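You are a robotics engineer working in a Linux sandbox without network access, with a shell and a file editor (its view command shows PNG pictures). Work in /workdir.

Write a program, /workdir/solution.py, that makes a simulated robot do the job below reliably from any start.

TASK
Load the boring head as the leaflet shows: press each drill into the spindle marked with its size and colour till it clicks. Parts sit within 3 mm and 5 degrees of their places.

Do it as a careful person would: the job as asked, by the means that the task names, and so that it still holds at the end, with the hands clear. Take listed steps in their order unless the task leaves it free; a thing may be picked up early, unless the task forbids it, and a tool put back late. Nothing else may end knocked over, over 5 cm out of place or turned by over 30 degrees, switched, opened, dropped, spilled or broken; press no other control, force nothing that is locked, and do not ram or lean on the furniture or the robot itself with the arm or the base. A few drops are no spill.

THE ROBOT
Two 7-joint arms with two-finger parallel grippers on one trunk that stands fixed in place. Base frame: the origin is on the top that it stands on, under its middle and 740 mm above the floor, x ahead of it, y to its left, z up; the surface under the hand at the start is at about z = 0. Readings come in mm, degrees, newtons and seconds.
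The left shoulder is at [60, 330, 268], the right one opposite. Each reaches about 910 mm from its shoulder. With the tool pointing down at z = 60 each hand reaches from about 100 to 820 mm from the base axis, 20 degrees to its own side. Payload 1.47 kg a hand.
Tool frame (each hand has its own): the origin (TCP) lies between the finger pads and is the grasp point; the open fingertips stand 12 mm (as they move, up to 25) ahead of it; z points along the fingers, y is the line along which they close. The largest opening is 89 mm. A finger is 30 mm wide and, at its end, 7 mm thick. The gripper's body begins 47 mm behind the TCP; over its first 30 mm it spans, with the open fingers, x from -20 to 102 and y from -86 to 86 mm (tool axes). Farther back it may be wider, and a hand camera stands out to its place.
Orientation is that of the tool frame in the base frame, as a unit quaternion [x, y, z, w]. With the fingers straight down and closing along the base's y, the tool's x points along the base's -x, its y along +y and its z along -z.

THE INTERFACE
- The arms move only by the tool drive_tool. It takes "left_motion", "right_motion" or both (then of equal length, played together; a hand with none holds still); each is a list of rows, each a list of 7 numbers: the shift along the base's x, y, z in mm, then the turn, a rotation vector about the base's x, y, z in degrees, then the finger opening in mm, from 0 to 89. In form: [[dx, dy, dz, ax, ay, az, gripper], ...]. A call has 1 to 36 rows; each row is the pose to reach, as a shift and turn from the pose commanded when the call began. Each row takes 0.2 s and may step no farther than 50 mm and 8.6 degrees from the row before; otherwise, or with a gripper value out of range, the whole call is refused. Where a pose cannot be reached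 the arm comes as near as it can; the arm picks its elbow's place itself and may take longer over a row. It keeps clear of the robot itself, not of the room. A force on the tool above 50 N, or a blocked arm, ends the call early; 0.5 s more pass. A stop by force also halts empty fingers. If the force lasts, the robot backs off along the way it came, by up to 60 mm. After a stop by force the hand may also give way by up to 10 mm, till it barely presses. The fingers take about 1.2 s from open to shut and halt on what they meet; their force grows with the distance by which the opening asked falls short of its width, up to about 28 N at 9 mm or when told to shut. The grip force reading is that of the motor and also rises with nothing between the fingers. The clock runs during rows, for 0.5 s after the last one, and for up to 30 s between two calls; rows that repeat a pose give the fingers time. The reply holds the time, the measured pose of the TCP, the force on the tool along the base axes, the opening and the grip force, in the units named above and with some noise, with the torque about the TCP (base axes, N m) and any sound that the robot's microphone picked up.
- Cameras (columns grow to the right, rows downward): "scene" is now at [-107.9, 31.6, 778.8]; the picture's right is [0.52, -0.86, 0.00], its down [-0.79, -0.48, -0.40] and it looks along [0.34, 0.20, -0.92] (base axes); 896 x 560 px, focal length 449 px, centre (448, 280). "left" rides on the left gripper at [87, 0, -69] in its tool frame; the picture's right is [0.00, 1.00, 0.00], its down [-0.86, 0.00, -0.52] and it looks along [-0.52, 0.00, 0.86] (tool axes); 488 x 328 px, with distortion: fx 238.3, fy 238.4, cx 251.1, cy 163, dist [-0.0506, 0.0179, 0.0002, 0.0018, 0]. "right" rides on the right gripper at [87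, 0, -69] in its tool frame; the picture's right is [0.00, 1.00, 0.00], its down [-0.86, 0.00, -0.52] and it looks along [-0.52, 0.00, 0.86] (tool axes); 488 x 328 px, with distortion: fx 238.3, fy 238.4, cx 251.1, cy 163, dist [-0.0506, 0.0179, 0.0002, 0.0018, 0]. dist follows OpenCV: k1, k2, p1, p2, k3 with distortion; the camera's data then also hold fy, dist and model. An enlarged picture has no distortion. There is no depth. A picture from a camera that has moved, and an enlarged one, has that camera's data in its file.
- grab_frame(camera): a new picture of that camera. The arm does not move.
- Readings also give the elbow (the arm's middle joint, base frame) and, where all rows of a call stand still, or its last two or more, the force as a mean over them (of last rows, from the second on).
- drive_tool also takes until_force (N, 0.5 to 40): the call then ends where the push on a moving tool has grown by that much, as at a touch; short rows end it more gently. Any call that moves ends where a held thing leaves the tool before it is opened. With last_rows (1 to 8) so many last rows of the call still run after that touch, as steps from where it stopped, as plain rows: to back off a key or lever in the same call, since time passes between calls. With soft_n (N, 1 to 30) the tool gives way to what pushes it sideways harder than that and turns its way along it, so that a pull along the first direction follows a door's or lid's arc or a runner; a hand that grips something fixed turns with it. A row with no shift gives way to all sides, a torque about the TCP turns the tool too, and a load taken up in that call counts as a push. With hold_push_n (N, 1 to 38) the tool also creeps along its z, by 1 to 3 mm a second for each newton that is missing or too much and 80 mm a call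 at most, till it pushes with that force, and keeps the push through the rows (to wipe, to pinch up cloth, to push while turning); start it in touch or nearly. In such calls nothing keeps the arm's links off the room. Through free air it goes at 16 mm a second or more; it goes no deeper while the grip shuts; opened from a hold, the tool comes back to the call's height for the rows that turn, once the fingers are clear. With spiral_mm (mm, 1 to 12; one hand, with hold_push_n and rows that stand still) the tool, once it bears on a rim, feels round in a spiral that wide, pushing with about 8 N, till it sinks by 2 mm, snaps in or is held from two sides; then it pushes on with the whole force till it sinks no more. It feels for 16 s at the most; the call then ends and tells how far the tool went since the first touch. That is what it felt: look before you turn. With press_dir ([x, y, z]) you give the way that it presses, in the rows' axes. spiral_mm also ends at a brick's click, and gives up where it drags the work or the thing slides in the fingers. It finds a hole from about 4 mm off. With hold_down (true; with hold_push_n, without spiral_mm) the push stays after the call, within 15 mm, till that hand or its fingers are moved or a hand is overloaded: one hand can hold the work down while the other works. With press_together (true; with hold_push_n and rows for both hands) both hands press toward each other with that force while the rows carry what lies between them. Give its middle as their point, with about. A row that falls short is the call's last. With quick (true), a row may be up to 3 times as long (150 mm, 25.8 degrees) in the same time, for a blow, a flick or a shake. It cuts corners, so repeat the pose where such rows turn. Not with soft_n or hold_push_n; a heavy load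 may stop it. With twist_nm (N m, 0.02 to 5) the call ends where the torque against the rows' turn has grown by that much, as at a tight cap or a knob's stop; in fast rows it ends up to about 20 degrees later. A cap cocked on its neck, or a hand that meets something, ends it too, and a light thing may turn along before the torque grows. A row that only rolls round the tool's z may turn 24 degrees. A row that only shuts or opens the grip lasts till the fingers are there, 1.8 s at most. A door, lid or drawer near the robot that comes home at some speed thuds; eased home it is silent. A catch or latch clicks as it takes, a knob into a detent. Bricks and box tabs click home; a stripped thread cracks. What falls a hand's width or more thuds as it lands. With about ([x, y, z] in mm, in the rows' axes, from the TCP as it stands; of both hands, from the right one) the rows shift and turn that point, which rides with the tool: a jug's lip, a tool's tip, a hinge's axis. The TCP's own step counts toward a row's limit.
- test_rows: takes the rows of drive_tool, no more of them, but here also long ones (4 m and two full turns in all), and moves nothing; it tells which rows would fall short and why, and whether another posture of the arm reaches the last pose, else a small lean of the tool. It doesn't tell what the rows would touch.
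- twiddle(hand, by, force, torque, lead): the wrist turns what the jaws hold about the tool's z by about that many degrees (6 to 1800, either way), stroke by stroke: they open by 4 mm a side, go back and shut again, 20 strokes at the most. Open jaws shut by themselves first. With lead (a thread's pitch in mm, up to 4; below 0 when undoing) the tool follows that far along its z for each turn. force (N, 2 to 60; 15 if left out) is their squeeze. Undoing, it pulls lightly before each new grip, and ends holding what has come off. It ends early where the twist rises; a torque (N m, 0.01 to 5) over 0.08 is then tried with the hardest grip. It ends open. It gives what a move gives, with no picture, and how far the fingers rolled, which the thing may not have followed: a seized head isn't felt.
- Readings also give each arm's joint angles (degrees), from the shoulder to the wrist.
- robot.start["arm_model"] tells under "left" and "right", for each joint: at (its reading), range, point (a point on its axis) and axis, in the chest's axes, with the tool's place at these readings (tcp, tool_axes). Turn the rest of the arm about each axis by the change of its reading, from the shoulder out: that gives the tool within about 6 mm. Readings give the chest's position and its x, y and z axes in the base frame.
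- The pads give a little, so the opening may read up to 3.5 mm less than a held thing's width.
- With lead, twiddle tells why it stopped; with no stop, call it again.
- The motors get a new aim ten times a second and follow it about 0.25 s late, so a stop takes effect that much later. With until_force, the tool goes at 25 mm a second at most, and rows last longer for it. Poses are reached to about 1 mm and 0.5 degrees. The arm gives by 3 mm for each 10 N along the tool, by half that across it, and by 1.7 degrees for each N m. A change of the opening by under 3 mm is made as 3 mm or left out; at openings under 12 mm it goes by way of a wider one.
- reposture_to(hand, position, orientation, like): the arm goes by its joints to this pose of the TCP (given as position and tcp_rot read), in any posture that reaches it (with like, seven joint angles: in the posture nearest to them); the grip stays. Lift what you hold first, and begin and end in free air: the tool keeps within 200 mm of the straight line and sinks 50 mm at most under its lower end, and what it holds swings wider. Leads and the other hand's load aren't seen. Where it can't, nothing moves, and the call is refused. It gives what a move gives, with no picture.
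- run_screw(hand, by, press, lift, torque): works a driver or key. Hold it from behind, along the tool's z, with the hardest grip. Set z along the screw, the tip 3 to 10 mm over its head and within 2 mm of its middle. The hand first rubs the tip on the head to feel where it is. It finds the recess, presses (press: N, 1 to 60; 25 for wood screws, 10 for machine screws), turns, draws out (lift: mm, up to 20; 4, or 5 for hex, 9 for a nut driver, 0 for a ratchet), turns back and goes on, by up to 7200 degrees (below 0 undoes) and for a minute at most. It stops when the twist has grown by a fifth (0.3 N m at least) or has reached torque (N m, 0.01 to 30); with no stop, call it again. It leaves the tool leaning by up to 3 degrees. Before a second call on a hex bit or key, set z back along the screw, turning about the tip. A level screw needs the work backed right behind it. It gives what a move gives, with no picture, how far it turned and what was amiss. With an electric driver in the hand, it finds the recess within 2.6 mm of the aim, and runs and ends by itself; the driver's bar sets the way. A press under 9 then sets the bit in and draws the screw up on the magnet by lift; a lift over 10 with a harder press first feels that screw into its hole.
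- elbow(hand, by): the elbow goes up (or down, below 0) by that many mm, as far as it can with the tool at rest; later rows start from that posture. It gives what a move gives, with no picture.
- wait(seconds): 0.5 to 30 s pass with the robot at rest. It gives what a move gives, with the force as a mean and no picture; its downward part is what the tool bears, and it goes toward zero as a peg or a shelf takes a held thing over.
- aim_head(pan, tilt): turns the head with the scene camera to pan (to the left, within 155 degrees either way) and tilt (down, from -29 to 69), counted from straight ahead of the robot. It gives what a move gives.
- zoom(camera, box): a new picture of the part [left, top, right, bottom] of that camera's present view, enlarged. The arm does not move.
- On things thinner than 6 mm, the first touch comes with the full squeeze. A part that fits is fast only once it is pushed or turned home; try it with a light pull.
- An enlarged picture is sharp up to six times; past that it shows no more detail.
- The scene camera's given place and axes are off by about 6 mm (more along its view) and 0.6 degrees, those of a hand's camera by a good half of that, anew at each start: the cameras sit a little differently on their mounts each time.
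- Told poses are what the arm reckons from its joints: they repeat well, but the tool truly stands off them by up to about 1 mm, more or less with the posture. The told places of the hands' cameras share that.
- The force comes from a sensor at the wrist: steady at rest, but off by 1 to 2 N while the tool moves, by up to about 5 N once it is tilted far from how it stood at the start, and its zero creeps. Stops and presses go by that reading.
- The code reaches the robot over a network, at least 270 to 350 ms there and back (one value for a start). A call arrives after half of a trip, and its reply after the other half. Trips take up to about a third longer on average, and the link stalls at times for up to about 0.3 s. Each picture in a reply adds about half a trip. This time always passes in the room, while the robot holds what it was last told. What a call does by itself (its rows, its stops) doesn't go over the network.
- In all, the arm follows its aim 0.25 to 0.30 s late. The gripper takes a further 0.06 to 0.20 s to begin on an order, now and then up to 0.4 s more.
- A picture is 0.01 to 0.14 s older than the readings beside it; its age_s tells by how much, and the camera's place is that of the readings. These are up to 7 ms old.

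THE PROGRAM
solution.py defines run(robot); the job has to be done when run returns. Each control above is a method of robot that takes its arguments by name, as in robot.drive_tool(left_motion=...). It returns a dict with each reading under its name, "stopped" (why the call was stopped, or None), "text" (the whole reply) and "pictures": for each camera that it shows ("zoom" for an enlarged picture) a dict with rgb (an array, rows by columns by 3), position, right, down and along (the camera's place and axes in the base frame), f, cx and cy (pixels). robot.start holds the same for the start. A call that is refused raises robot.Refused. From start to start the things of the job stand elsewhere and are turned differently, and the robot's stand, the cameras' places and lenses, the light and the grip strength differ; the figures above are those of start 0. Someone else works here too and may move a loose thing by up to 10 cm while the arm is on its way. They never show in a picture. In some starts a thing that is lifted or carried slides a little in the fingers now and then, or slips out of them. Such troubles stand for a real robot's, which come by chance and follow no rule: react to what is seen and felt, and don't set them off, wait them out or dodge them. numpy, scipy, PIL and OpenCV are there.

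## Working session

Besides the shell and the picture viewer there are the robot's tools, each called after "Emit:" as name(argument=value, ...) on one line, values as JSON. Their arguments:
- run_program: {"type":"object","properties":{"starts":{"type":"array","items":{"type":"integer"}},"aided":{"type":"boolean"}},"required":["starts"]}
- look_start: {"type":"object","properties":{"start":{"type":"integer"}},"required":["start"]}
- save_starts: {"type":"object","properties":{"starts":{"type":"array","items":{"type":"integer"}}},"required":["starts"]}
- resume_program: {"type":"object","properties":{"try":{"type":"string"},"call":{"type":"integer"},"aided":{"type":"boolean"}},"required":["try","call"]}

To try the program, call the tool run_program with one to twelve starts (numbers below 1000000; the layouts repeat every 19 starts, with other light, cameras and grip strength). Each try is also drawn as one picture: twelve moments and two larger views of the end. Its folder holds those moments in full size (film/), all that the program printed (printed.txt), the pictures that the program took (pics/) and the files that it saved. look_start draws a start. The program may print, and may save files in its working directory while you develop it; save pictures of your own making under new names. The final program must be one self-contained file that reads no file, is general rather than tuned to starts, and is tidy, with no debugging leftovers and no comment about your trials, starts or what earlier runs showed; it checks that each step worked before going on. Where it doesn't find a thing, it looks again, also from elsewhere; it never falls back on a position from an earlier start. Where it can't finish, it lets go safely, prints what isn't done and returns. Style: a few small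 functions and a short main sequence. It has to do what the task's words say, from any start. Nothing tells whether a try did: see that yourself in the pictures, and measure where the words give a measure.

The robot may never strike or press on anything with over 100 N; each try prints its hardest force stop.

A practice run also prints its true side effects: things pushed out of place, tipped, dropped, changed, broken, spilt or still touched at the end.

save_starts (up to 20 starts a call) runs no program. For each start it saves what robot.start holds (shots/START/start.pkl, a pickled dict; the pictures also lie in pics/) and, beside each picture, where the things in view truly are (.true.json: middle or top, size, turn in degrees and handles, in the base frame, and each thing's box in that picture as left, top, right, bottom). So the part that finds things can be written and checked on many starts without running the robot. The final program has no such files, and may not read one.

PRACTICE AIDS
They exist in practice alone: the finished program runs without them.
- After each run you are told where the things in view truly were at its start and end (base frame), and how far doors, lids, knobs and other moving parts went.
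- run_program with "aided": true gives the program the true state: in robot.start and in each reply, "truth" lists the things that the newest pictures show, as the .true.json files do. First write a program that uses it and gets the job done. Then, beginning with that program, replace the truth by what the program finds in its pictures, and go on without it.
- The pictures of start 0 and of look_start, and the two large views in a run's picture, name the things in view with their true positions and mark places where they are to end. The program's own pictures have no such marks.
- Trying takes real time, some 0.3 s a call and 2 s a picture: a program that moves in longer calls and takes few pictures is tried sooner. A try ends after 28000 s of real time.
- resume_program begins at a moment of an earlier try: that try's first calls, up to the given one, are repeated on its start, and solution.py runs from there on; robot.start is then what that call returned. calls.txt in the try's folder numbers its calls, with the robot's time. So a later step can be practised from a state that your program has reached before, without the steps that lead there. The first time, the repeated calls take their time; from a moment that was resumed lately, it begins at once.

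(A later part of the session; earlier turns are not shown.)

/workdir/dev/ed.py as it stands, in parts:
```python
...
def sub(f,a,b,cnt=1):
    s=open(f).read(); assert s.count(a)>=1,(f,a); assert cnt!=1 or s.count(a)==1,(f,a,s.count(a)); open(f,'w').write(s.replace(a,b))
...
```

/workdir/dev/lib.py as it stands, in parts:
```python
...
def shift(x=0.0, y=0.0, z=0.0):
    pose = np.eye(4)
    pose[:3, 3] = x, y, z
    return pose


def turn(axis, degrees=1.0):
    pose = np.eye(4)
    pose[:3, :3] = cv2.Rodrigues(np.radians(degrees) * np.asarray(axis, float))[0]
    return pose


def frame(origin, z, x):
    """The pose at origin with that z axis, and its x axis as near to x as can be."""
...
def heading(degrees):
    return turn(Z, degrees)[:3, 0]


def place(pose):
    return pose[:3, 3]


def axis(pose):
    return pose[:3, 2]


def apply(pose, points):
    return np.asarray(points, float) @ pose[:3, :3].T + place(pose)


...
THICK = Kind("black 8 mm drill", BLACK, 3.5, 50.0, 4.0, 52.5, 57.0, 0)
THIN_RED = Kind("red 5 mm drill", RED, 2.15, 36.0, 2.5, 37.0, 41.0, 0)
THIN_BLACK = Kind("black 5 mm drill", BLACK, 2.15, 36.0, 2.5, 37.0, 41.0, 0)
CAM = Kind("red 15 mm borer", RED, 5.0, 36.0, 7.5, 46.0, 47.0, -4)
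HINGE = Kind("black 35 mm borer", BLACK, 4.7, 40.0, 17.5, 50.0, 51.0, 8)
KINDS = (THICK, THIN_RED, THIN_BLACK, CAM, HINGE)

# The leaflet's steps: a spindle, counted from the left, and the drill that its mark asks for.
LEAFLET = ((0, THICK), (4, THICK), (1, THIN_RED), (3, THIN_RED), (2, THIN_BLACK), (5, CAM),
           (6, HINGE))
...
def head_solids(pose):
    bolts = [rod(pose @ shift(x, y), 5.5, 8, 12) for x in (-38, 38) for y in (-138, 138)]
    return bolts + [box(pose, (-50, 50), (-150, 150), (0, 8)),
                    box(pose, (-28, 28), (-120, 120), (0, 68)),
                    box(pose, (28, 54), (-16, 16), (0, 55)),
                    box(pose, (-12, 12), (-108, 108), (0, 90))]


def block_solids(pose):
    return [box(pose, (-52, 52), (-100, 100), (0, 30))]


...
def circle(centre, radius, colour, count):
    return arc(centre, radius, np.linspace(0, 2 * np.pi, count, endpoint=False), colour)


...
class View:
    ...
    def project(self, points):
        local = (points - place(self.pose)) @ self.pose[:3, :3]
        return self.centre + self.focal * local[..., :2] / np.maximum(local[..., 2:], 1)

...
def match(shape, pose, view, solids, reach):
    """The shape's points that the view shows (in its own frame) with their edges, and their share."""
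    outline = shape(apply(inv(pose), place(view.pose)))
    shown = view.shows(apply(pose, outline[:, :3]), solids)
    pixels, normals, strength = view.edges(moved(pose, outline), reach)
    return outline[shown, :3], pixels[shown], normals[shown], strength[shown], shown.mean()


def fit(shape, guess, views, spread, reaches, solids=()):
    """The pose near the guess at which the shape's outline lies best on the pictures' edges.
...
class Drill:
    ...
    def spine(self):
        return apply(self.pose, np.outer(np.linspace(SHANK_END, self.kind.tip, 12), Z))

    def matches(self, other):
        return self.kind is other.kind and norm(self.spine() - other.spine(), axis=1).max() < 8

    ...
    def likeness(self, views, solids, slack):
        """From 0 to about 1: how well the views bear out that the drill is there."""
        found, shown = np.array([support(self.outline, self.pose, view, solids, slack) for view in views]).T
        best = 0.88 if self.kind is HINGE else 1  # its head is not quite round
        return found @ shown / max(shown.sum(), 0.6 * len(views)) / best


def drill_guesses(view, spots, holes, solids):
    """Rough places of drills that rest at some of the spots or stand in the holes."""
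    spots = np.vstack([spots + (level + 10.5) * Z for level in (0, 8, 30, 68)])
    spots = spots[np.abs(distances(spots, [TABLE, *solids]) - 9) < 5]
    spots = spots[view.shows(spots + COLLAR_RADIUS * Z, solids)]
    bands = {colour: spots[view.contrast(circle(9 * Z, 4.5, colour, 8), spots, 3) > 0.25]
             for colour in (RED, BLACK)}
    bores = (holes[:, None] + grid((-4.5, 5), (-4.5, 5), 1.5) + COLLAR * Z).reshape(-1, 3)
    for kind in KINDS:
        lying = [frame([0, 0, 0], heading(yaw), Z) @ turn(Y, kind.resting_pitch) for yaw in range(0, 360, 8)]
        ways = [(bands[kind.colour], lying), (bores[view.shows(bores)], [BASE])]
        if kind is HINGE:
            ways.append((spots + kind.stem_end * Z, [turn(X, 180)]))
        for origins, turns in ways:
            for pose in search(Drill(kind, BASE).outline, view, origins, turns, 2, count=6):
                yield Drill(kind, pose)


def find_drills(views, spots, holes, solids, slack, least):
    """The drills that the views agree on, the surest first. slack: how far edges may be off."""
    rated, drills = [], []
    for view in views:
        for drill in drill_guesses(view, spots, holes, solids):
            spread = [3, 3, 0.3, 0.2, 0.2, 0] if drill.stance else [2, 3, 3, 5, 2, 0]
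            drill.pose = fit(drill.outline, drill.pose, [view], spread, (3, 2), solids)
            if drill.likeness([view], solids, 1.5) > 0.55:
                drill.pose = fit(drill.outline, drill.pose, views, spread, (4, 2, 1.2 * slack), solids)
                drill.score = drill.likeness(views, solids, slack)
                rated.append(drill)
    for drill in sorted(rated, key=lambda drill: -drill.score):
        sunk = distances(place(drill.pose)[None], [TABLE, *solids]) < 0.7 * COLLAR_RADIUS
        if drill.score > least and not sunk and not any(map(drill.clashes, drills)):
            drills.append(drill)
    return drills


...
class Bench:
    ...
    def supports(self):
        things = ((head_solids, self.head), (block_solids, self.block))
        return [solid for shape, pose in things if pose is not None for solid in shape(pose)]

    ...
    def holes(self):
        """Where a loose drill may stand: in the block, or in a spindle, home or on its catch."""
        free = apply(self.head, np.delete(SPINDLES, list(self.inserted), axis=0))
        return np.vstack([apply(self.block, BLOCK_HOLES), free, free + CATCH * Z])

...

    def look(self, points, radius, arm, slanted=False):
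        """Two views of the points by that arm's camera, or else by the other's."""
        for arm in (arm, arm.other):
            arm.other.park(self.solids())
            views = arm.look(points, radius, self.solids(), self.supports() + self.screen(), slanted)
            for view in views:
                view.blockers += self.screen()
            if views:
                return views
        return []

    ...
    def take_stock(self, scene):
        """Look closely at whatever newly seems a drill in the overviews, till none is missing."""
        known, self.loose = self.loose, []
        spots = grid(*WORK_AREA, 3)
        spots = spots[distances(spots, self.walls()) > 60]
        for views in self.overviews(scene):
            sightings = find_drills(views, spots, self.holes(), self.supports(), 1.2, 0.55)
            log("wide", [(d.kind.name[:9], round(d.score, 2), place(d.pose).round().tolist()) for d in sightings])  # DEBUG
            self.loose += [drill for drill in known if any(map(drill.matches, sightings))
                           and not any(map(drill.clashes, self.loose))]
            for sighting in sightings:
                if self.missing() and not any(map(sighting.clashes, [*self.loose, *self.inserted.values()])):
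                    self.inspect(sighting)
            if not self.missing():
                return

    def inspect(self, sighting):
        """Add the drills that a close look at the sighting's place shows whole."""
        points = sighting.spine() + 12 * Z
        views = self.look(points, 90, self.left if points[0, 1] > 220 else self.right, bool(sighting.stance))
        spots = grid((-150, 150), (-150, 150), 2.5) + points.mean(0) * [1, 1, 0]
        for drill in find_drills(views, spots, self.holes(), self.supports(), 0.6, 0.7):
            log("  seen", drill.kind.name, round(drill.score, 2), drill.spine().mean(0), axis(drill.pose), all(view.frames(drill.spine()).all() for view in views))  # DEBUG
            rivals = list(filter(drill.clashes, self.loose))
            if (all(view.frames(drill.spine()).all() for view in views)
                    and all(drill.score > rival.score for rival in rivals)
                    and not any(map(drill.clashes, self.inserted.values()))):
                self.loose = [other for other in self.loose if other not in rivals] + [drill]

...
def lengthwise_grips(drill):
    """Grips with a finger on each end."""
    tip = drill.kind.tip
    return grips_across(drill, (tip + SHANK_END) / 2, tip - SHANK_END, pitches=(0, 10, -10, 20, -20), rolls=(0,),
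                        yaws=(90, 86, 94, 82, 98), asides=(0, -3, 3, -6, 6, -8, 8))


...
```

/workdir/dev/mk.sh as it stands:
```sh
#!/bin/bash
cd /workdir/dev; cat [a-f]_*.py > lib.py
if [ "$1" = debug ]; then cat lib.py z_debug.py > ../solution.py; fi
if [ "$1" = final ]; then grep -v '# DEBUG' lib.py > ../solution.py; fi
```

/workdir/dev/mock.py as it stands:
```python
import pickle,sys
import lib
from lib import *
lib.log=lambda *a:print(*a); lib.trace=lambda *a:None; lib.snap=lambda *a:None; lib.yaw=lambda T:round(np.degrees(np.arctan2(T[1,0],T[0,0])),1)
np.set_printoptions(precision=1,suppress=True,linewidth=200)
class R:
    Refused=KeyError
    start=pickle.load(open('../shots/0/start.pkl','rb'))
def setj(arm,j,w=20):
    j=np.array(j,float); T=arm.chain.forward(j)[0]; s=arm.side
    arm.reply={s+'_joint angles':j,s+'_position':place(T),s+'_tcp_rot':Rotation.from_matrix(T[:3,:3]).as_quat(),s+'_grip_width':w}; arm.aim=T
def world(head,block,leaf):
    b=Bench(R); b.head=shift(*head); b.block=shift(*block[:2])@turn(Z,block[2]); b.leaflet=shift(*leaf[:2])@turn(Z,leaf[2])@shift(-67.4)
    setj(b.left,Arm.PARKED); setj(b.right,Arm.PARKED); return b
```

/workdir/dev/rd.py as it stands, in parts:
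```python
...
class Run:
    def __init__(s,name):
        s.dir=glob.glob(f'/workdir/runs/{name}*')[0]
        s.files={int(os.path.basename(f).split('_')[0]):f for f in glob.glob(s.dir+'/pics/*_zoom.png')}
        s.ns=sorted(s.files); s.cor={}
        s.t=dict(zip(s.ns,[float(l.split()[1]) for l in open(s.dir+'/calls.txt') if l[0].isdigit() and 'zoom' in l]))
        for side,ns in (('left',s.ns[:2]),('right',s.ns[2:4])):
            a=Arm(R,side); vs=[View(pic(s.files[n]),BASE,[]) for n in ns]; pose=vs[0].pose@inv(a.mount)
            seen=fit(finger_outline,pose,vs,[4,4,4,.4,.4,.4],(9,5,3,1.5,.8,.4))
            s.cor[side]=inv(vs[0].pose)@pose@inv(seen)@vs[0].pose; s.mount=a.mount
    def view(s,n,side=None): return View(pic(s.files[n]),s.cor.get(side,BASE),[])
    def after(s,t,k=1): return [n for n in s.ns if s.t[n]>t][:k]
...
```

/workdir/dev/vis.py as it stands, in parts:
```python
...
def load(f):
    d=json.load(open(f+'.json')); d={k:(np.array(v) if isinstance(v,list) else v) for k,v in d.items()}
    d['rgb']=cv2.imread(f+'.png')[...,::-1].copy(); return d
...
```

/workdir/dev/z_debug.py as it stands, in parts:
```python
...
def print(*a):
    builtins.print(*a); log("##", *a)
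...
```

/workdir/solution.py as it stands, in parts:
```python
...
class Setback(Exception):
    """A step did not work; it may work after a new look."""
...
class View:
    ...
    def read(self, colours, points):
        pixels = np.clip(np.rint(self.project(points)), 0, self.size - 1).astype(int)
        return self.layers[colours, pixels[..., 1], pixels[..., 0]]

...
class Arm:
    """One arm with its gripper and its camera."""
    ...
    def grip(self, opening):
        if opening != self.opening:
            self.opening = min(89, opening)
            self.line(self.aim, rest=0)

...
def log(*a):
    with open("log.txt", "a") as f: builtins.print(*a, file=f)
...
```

View /workdir/dev/m0.png

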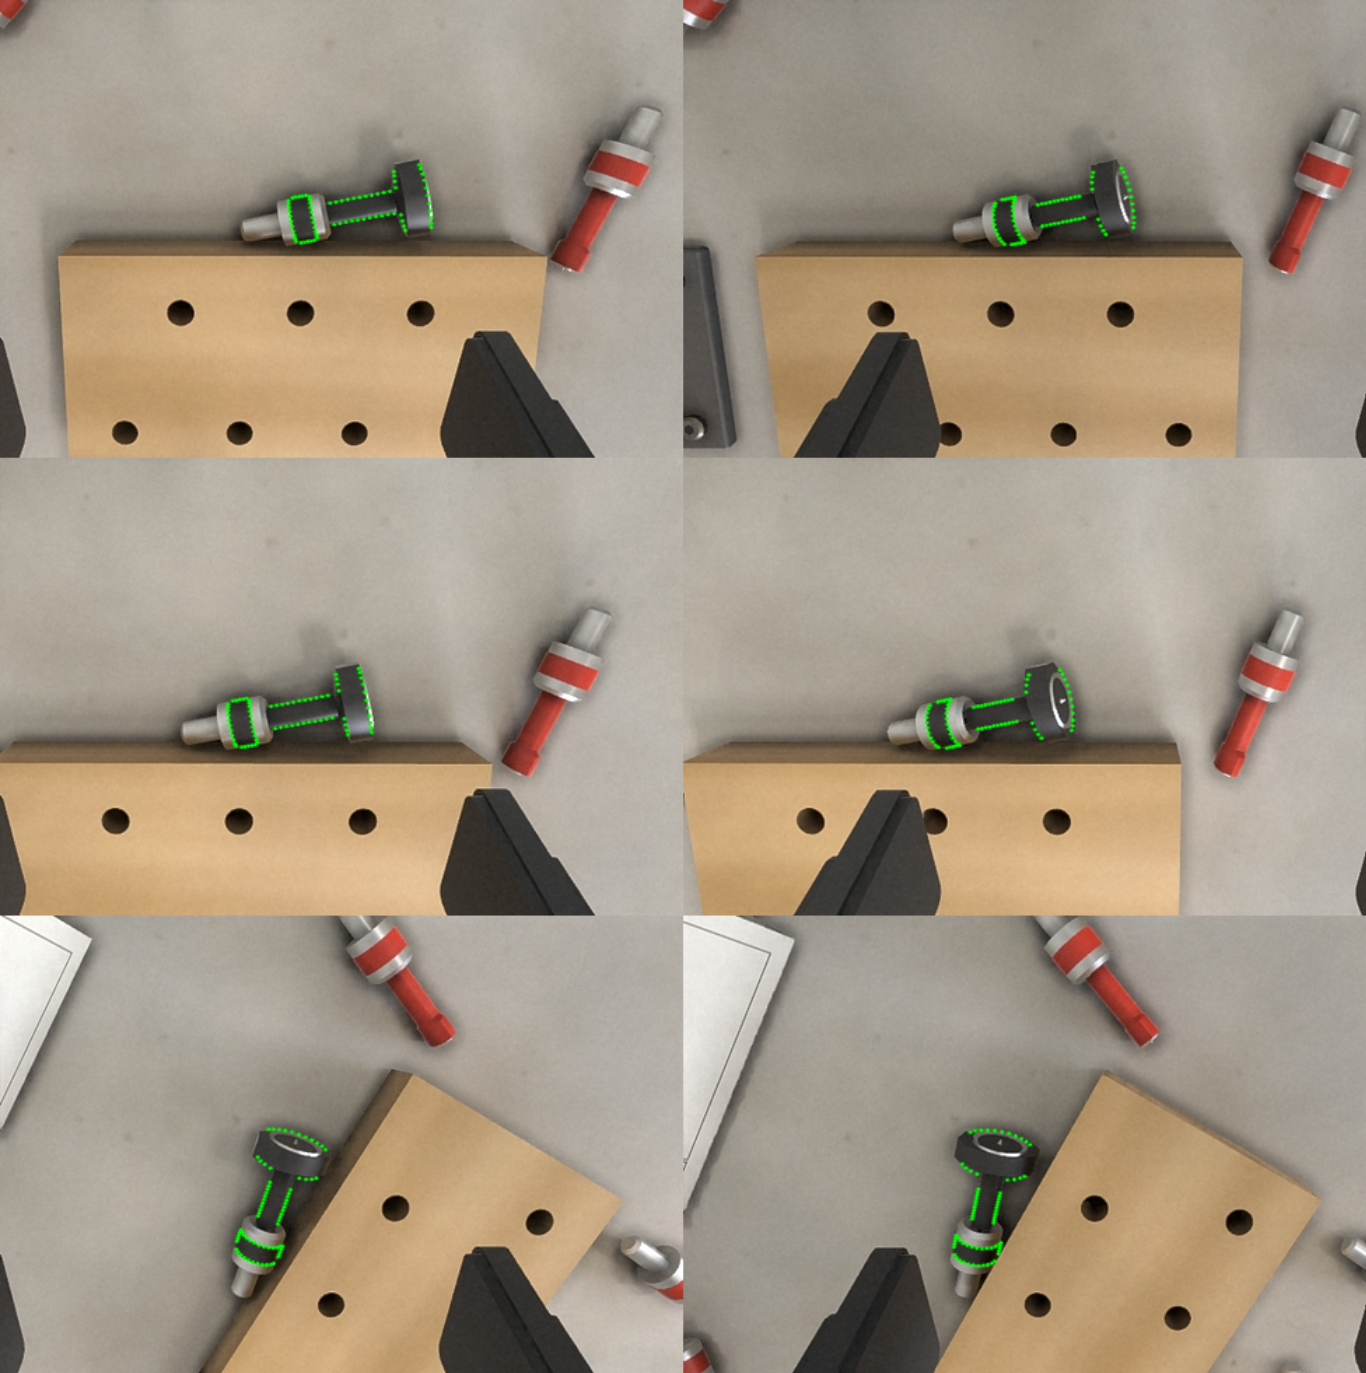

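```bash
cd /workdir/dev && sed -i "s/for side,ns in (('left',s.ns\[:2\]),('right',s.ns\[2:4\])):/hs=[n for n in s.ns[:6] if cv2.imread(s.files[n]).shape[1]<600]\n        for side,ns in (('left',hs[:2]),('right',hs[2:4])):/" rd.py && cat > t15.py <<'E'
from rd import *
r=Run('025_start121')
sup=head_solids(shift(220,290))+block_solids(shift(220.4,-.3))
rows=[]
def big(v,d):
    c=v.project(d.spine().mean(0)).astype(int); k=4; x0,y0=c-[85,60]
    im=cv2.resize(v.picture['rgb'][y0:y0+120,x0:x0+170],None,fx=k,fy=k,interpolation=cv2.INTER_CUBIC)
    im=(255*(im/255.)**.6).astype(np.uint8)
    pts,pix,nor,st,_=match(d.outline,d.pose,v,sup,.9); u=v.project(apply(d.pose,pts)); off=np.sum((u-pix)*nor,1)
    for a,o,s in zip(u,off,st):
        cv2.circle(im,tuple(((a-[x0,y0]+.5)*k).astype(int).tolist()),2,(0,255,0) if abs(o)<.6 and s>.8 else (255,255,0) if abs(o)<.6 and s>.3 else (255,0,0),-1)
    return im
for t in (105,323,335):
    ns=r.after(t,2); vs=[r.view(n,'right') for n in ns]; print(ns)
    for kind in (THICK,HINGE):
        d=Drill(kind,frame([285+(t<200)*4,-3.4,11],heading(-77),Z)@turn(Y,8))
        d.pose=fit(d.outline,d.pose,vs,[2,3,3,5,2,0],(4,2,.72),sup); print(kind.name,place(d.pose),axis(d.pose),d.likeness(vs,sup,.6))
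    rows.append(np.hstack([big(v,d) for v in vs]))
cv2.imwrite('m0.png',np.vstack(rows)[...,::-1])
E
python t15.py
```

```text
[45, 47]
black 8 mm drill [288.8  -1.7  12.2] [ 0.3 -1.   0.1] 0.6559521555900574
black 35 mm borer [289.1  -2.1  12.1] [ 0.2 -1.   0.2] 0.9620688516985286
[153, 155]
black 8 mm drill [284.3  -2.9  11.3] [ 0.2 -1.   0.1] 0.836537629365921
black 35 mm borer [284.2  -3.5  11.7] [ 0.2 -1.   0.2] 0.8036465468731794
[157, 160]
black 8 mm drill [284.2  -1.9  10.9] [ 0.2 -1.   0. ] 0.8285948038101196
black 35 mm borer [284.   -3.1  11.9] [ 0.2 -1.   0.1] 0.7342926480553367
```

View /workdir/dev/m0.png

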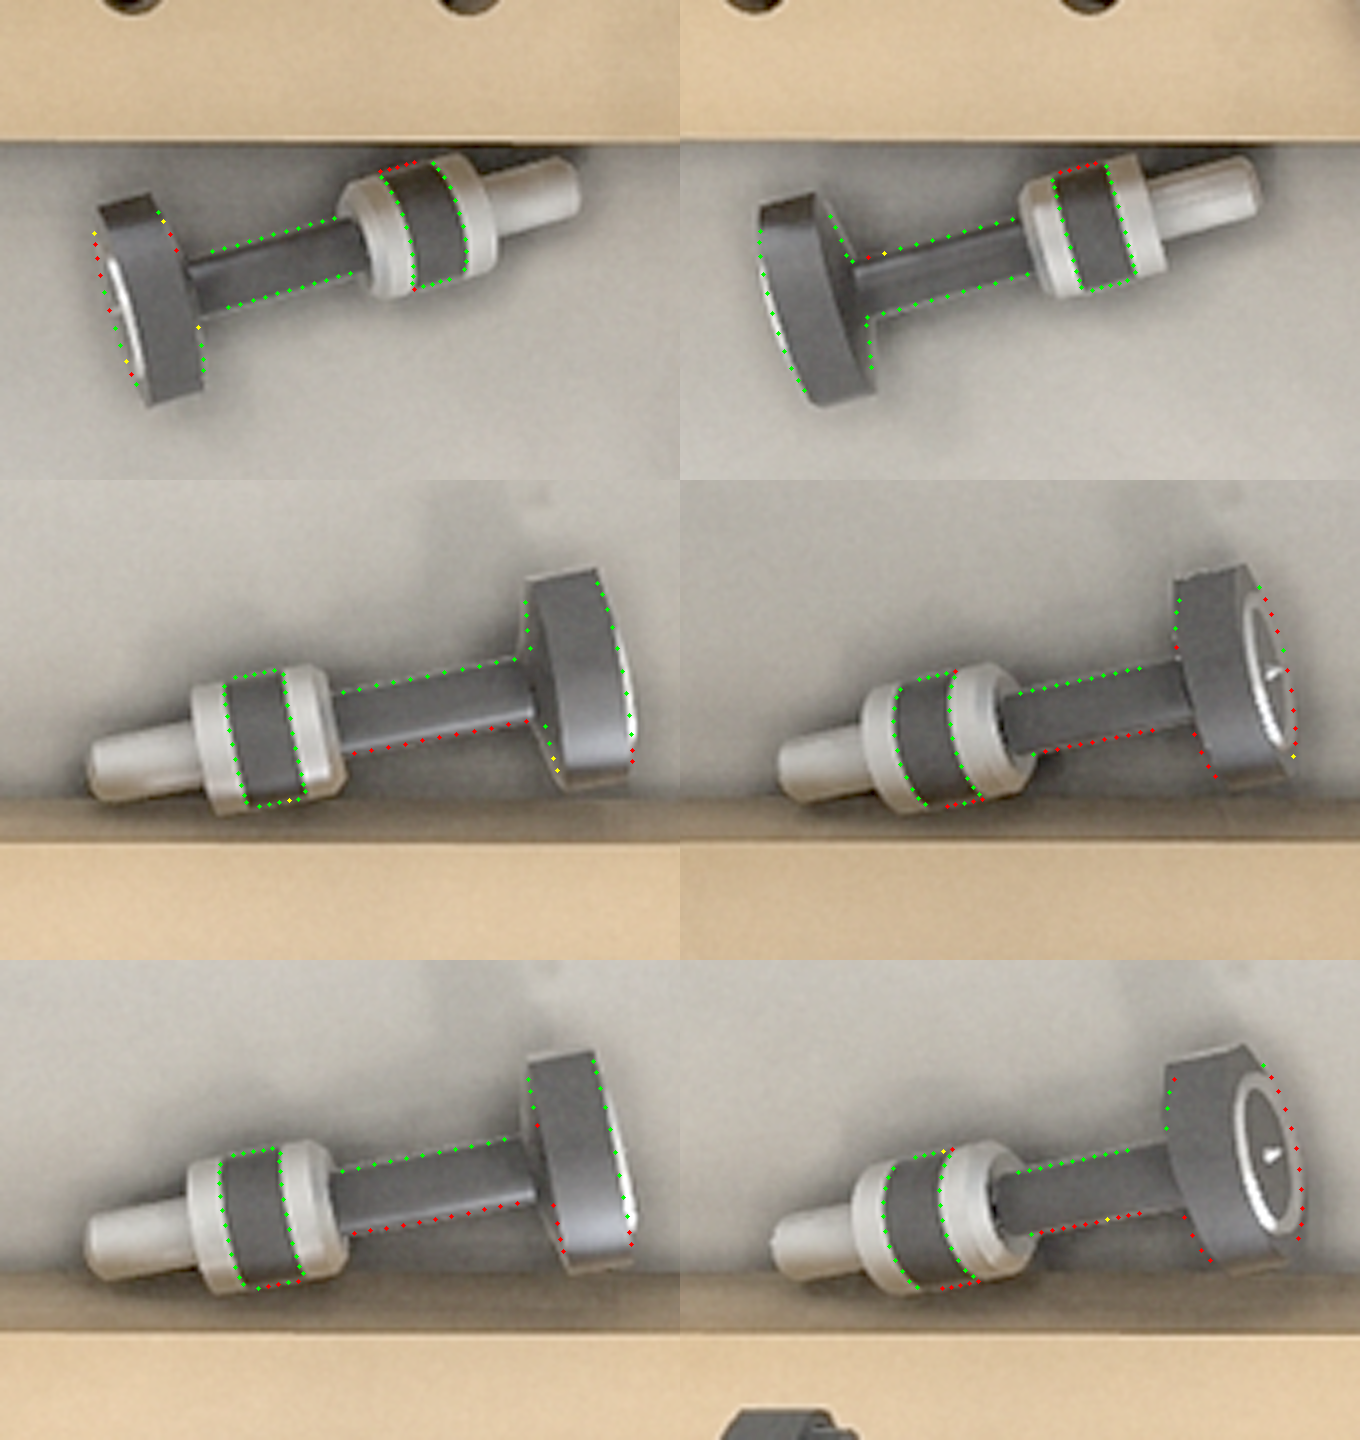

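```bash
cd /workdir/dev && cat > /tmp/e.py <<'E'
from ed import *
sub('c_vision.py','def drill_guesses(view, spots, holes, solids):','def drill_guesses(kinds, view, spots, holes, solids):')
sub('c_vision.py','    for kind in KINDS:\n','    for kind in kinds:\n')
sub('c_vision.py','def find_drills(views, spots, holes, solids, slack, least):','def find_drills(kinds, views, spots, holes, solids, slack):')
sub('c_vision.py','drill_guesses(view, spots, holes, solids):\n            spread','drill_guesses(kinds, view, spots, holes, solids):\n            spread')
sub('c_vision.py','drill.score > least and','drill.score > 0.55 and')
sub('b_shapes.py','KINDS = (THICK, THIN_RED, THIN_BLACK, CAM, HINGE)\n','')
sub('e_bench.py','''    def look(self, points, radius, arm, slanted=False):''','''    def drills_in(self, views, spots, slack):
        """What the views show at those spots of the kinds of drill that are still to be loaded."""
        kinds = sorted({kind for number, kind in LEAFLET if number not in self.inserted})
        return find_drills(kinds, views, spots, self.holes(), self.supports(), slack)

    def look(self, points, radius, arm, slanted=False):''')
sub('e_bench.py','find_drills(views, spots, self.holes(), self.supports(), 1.2, 0.55)','self.drills_in(views, spots, 1.2)')
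sub('e_bench.py','find_drills(views, spots, self.holes(), self.supports(), 0.6, 0.7)','self.drills_in(views, spots, 0.6)')
sub('e_bench.py','''            rivals = list(filter(drill.clashes, self.loose))
            if (all(view''','''            sure = drill.score > 0.7 or (sighting.score > 0.9 and drill.matches(sighting))
            rivals = list(filter(drill.clashes, self.loose))
            if (sure and all(view''')
sub('e_bench.py','''pitches=(0, 10, -10, 20, -20), rolls=(0,),
                        yaws=(90, 86, 94, 82, 98), asides''','''pitches=(0, 10, -10, 20, -20, 35, -35, 50, -50), rolls=(0,),
                        yaws=(90, 86, 94, 82, 98), asides''')
E
PYTHONPATH=. python /tmp/e.py && ./mk.sh && grep -n KINDS lib.py; (python mc.py '[20,152,181]' > mc0.out &) ; python mc.py '[194,121,201]' | cut -c1-220; sleep 20; cut -c1-220 mc0.out
```

```text
194 L15 black 35  [ 81.4 -39.1] [-0.7 -0.7  0.1] ok 15s pick left  79.0 89 tilt 50 room 23.5 | pick right  10.0 22.0 tilt 0 room 75.3 T20
121 L14 red 5 mm  [83.6 50.4] [ 0.3 -1.   0. ] FAIL the fingers found no room round the red 5 mm drill 167s  T215
201 L3 red 5 mm  [ 75.4 -38.1] [-1.  -0.1  0. ] FAIL the fingers found no room round the red 5 mm drill 35s  T163
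20 L2 black 35  [78.  14.6] [-0.3 -0.9  0.1] FAIL the fingers found no room round the black 35 mm borer 39s  T141
152 L9 red 15 mm [ 74.1 -20.9] [ 0.2 -1.  -0.1] FAIL the fingers found no room round the red 15 mm borer 12s  T16
181 L1 red 15 mm [  61.7 -237.5] [-1.  -0.3 -0.1] FAIL the fingers found no room round the red 15 mm borer 38s  T32
```

```bash
cd /workdir/dev && cat > z_stress.py <<'E'


_tp = Arm.take_posture
_st = dict(rng=None, n=0)
def _take_posture(self, joints):
    if _st['rng'] is None:
        _st['rng'] = np.random.default_rng(int(self.robot.start['pictures']['scene']['rgb'].sum()))
    rng = _st['rng']
    if self.load and _st['n'] < 4 and rng.random() < 0.3:
        _st['n'] += 1
        _tp(self, self.joints + rng.uniform(0.25, 1) * (joints - self.joints))
        log("DROP", self.side, self.load.kind.name, place(self.pose @ self.load.pose))
        name, self.load = self.load.kind.name, None
        self.grip(self.width + 8)
        self.grip(0)
        raise Setback(f"TEST DROP of the {name}")
    return _tp(self, joints)
Arm.take_posture = _take_posture
E
./mk.sh debug && cat z_stress.py >> ../solution.py && python -c "import ast;ast.parse(open('../solution.py').read())"
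```

```text
(no output)
```

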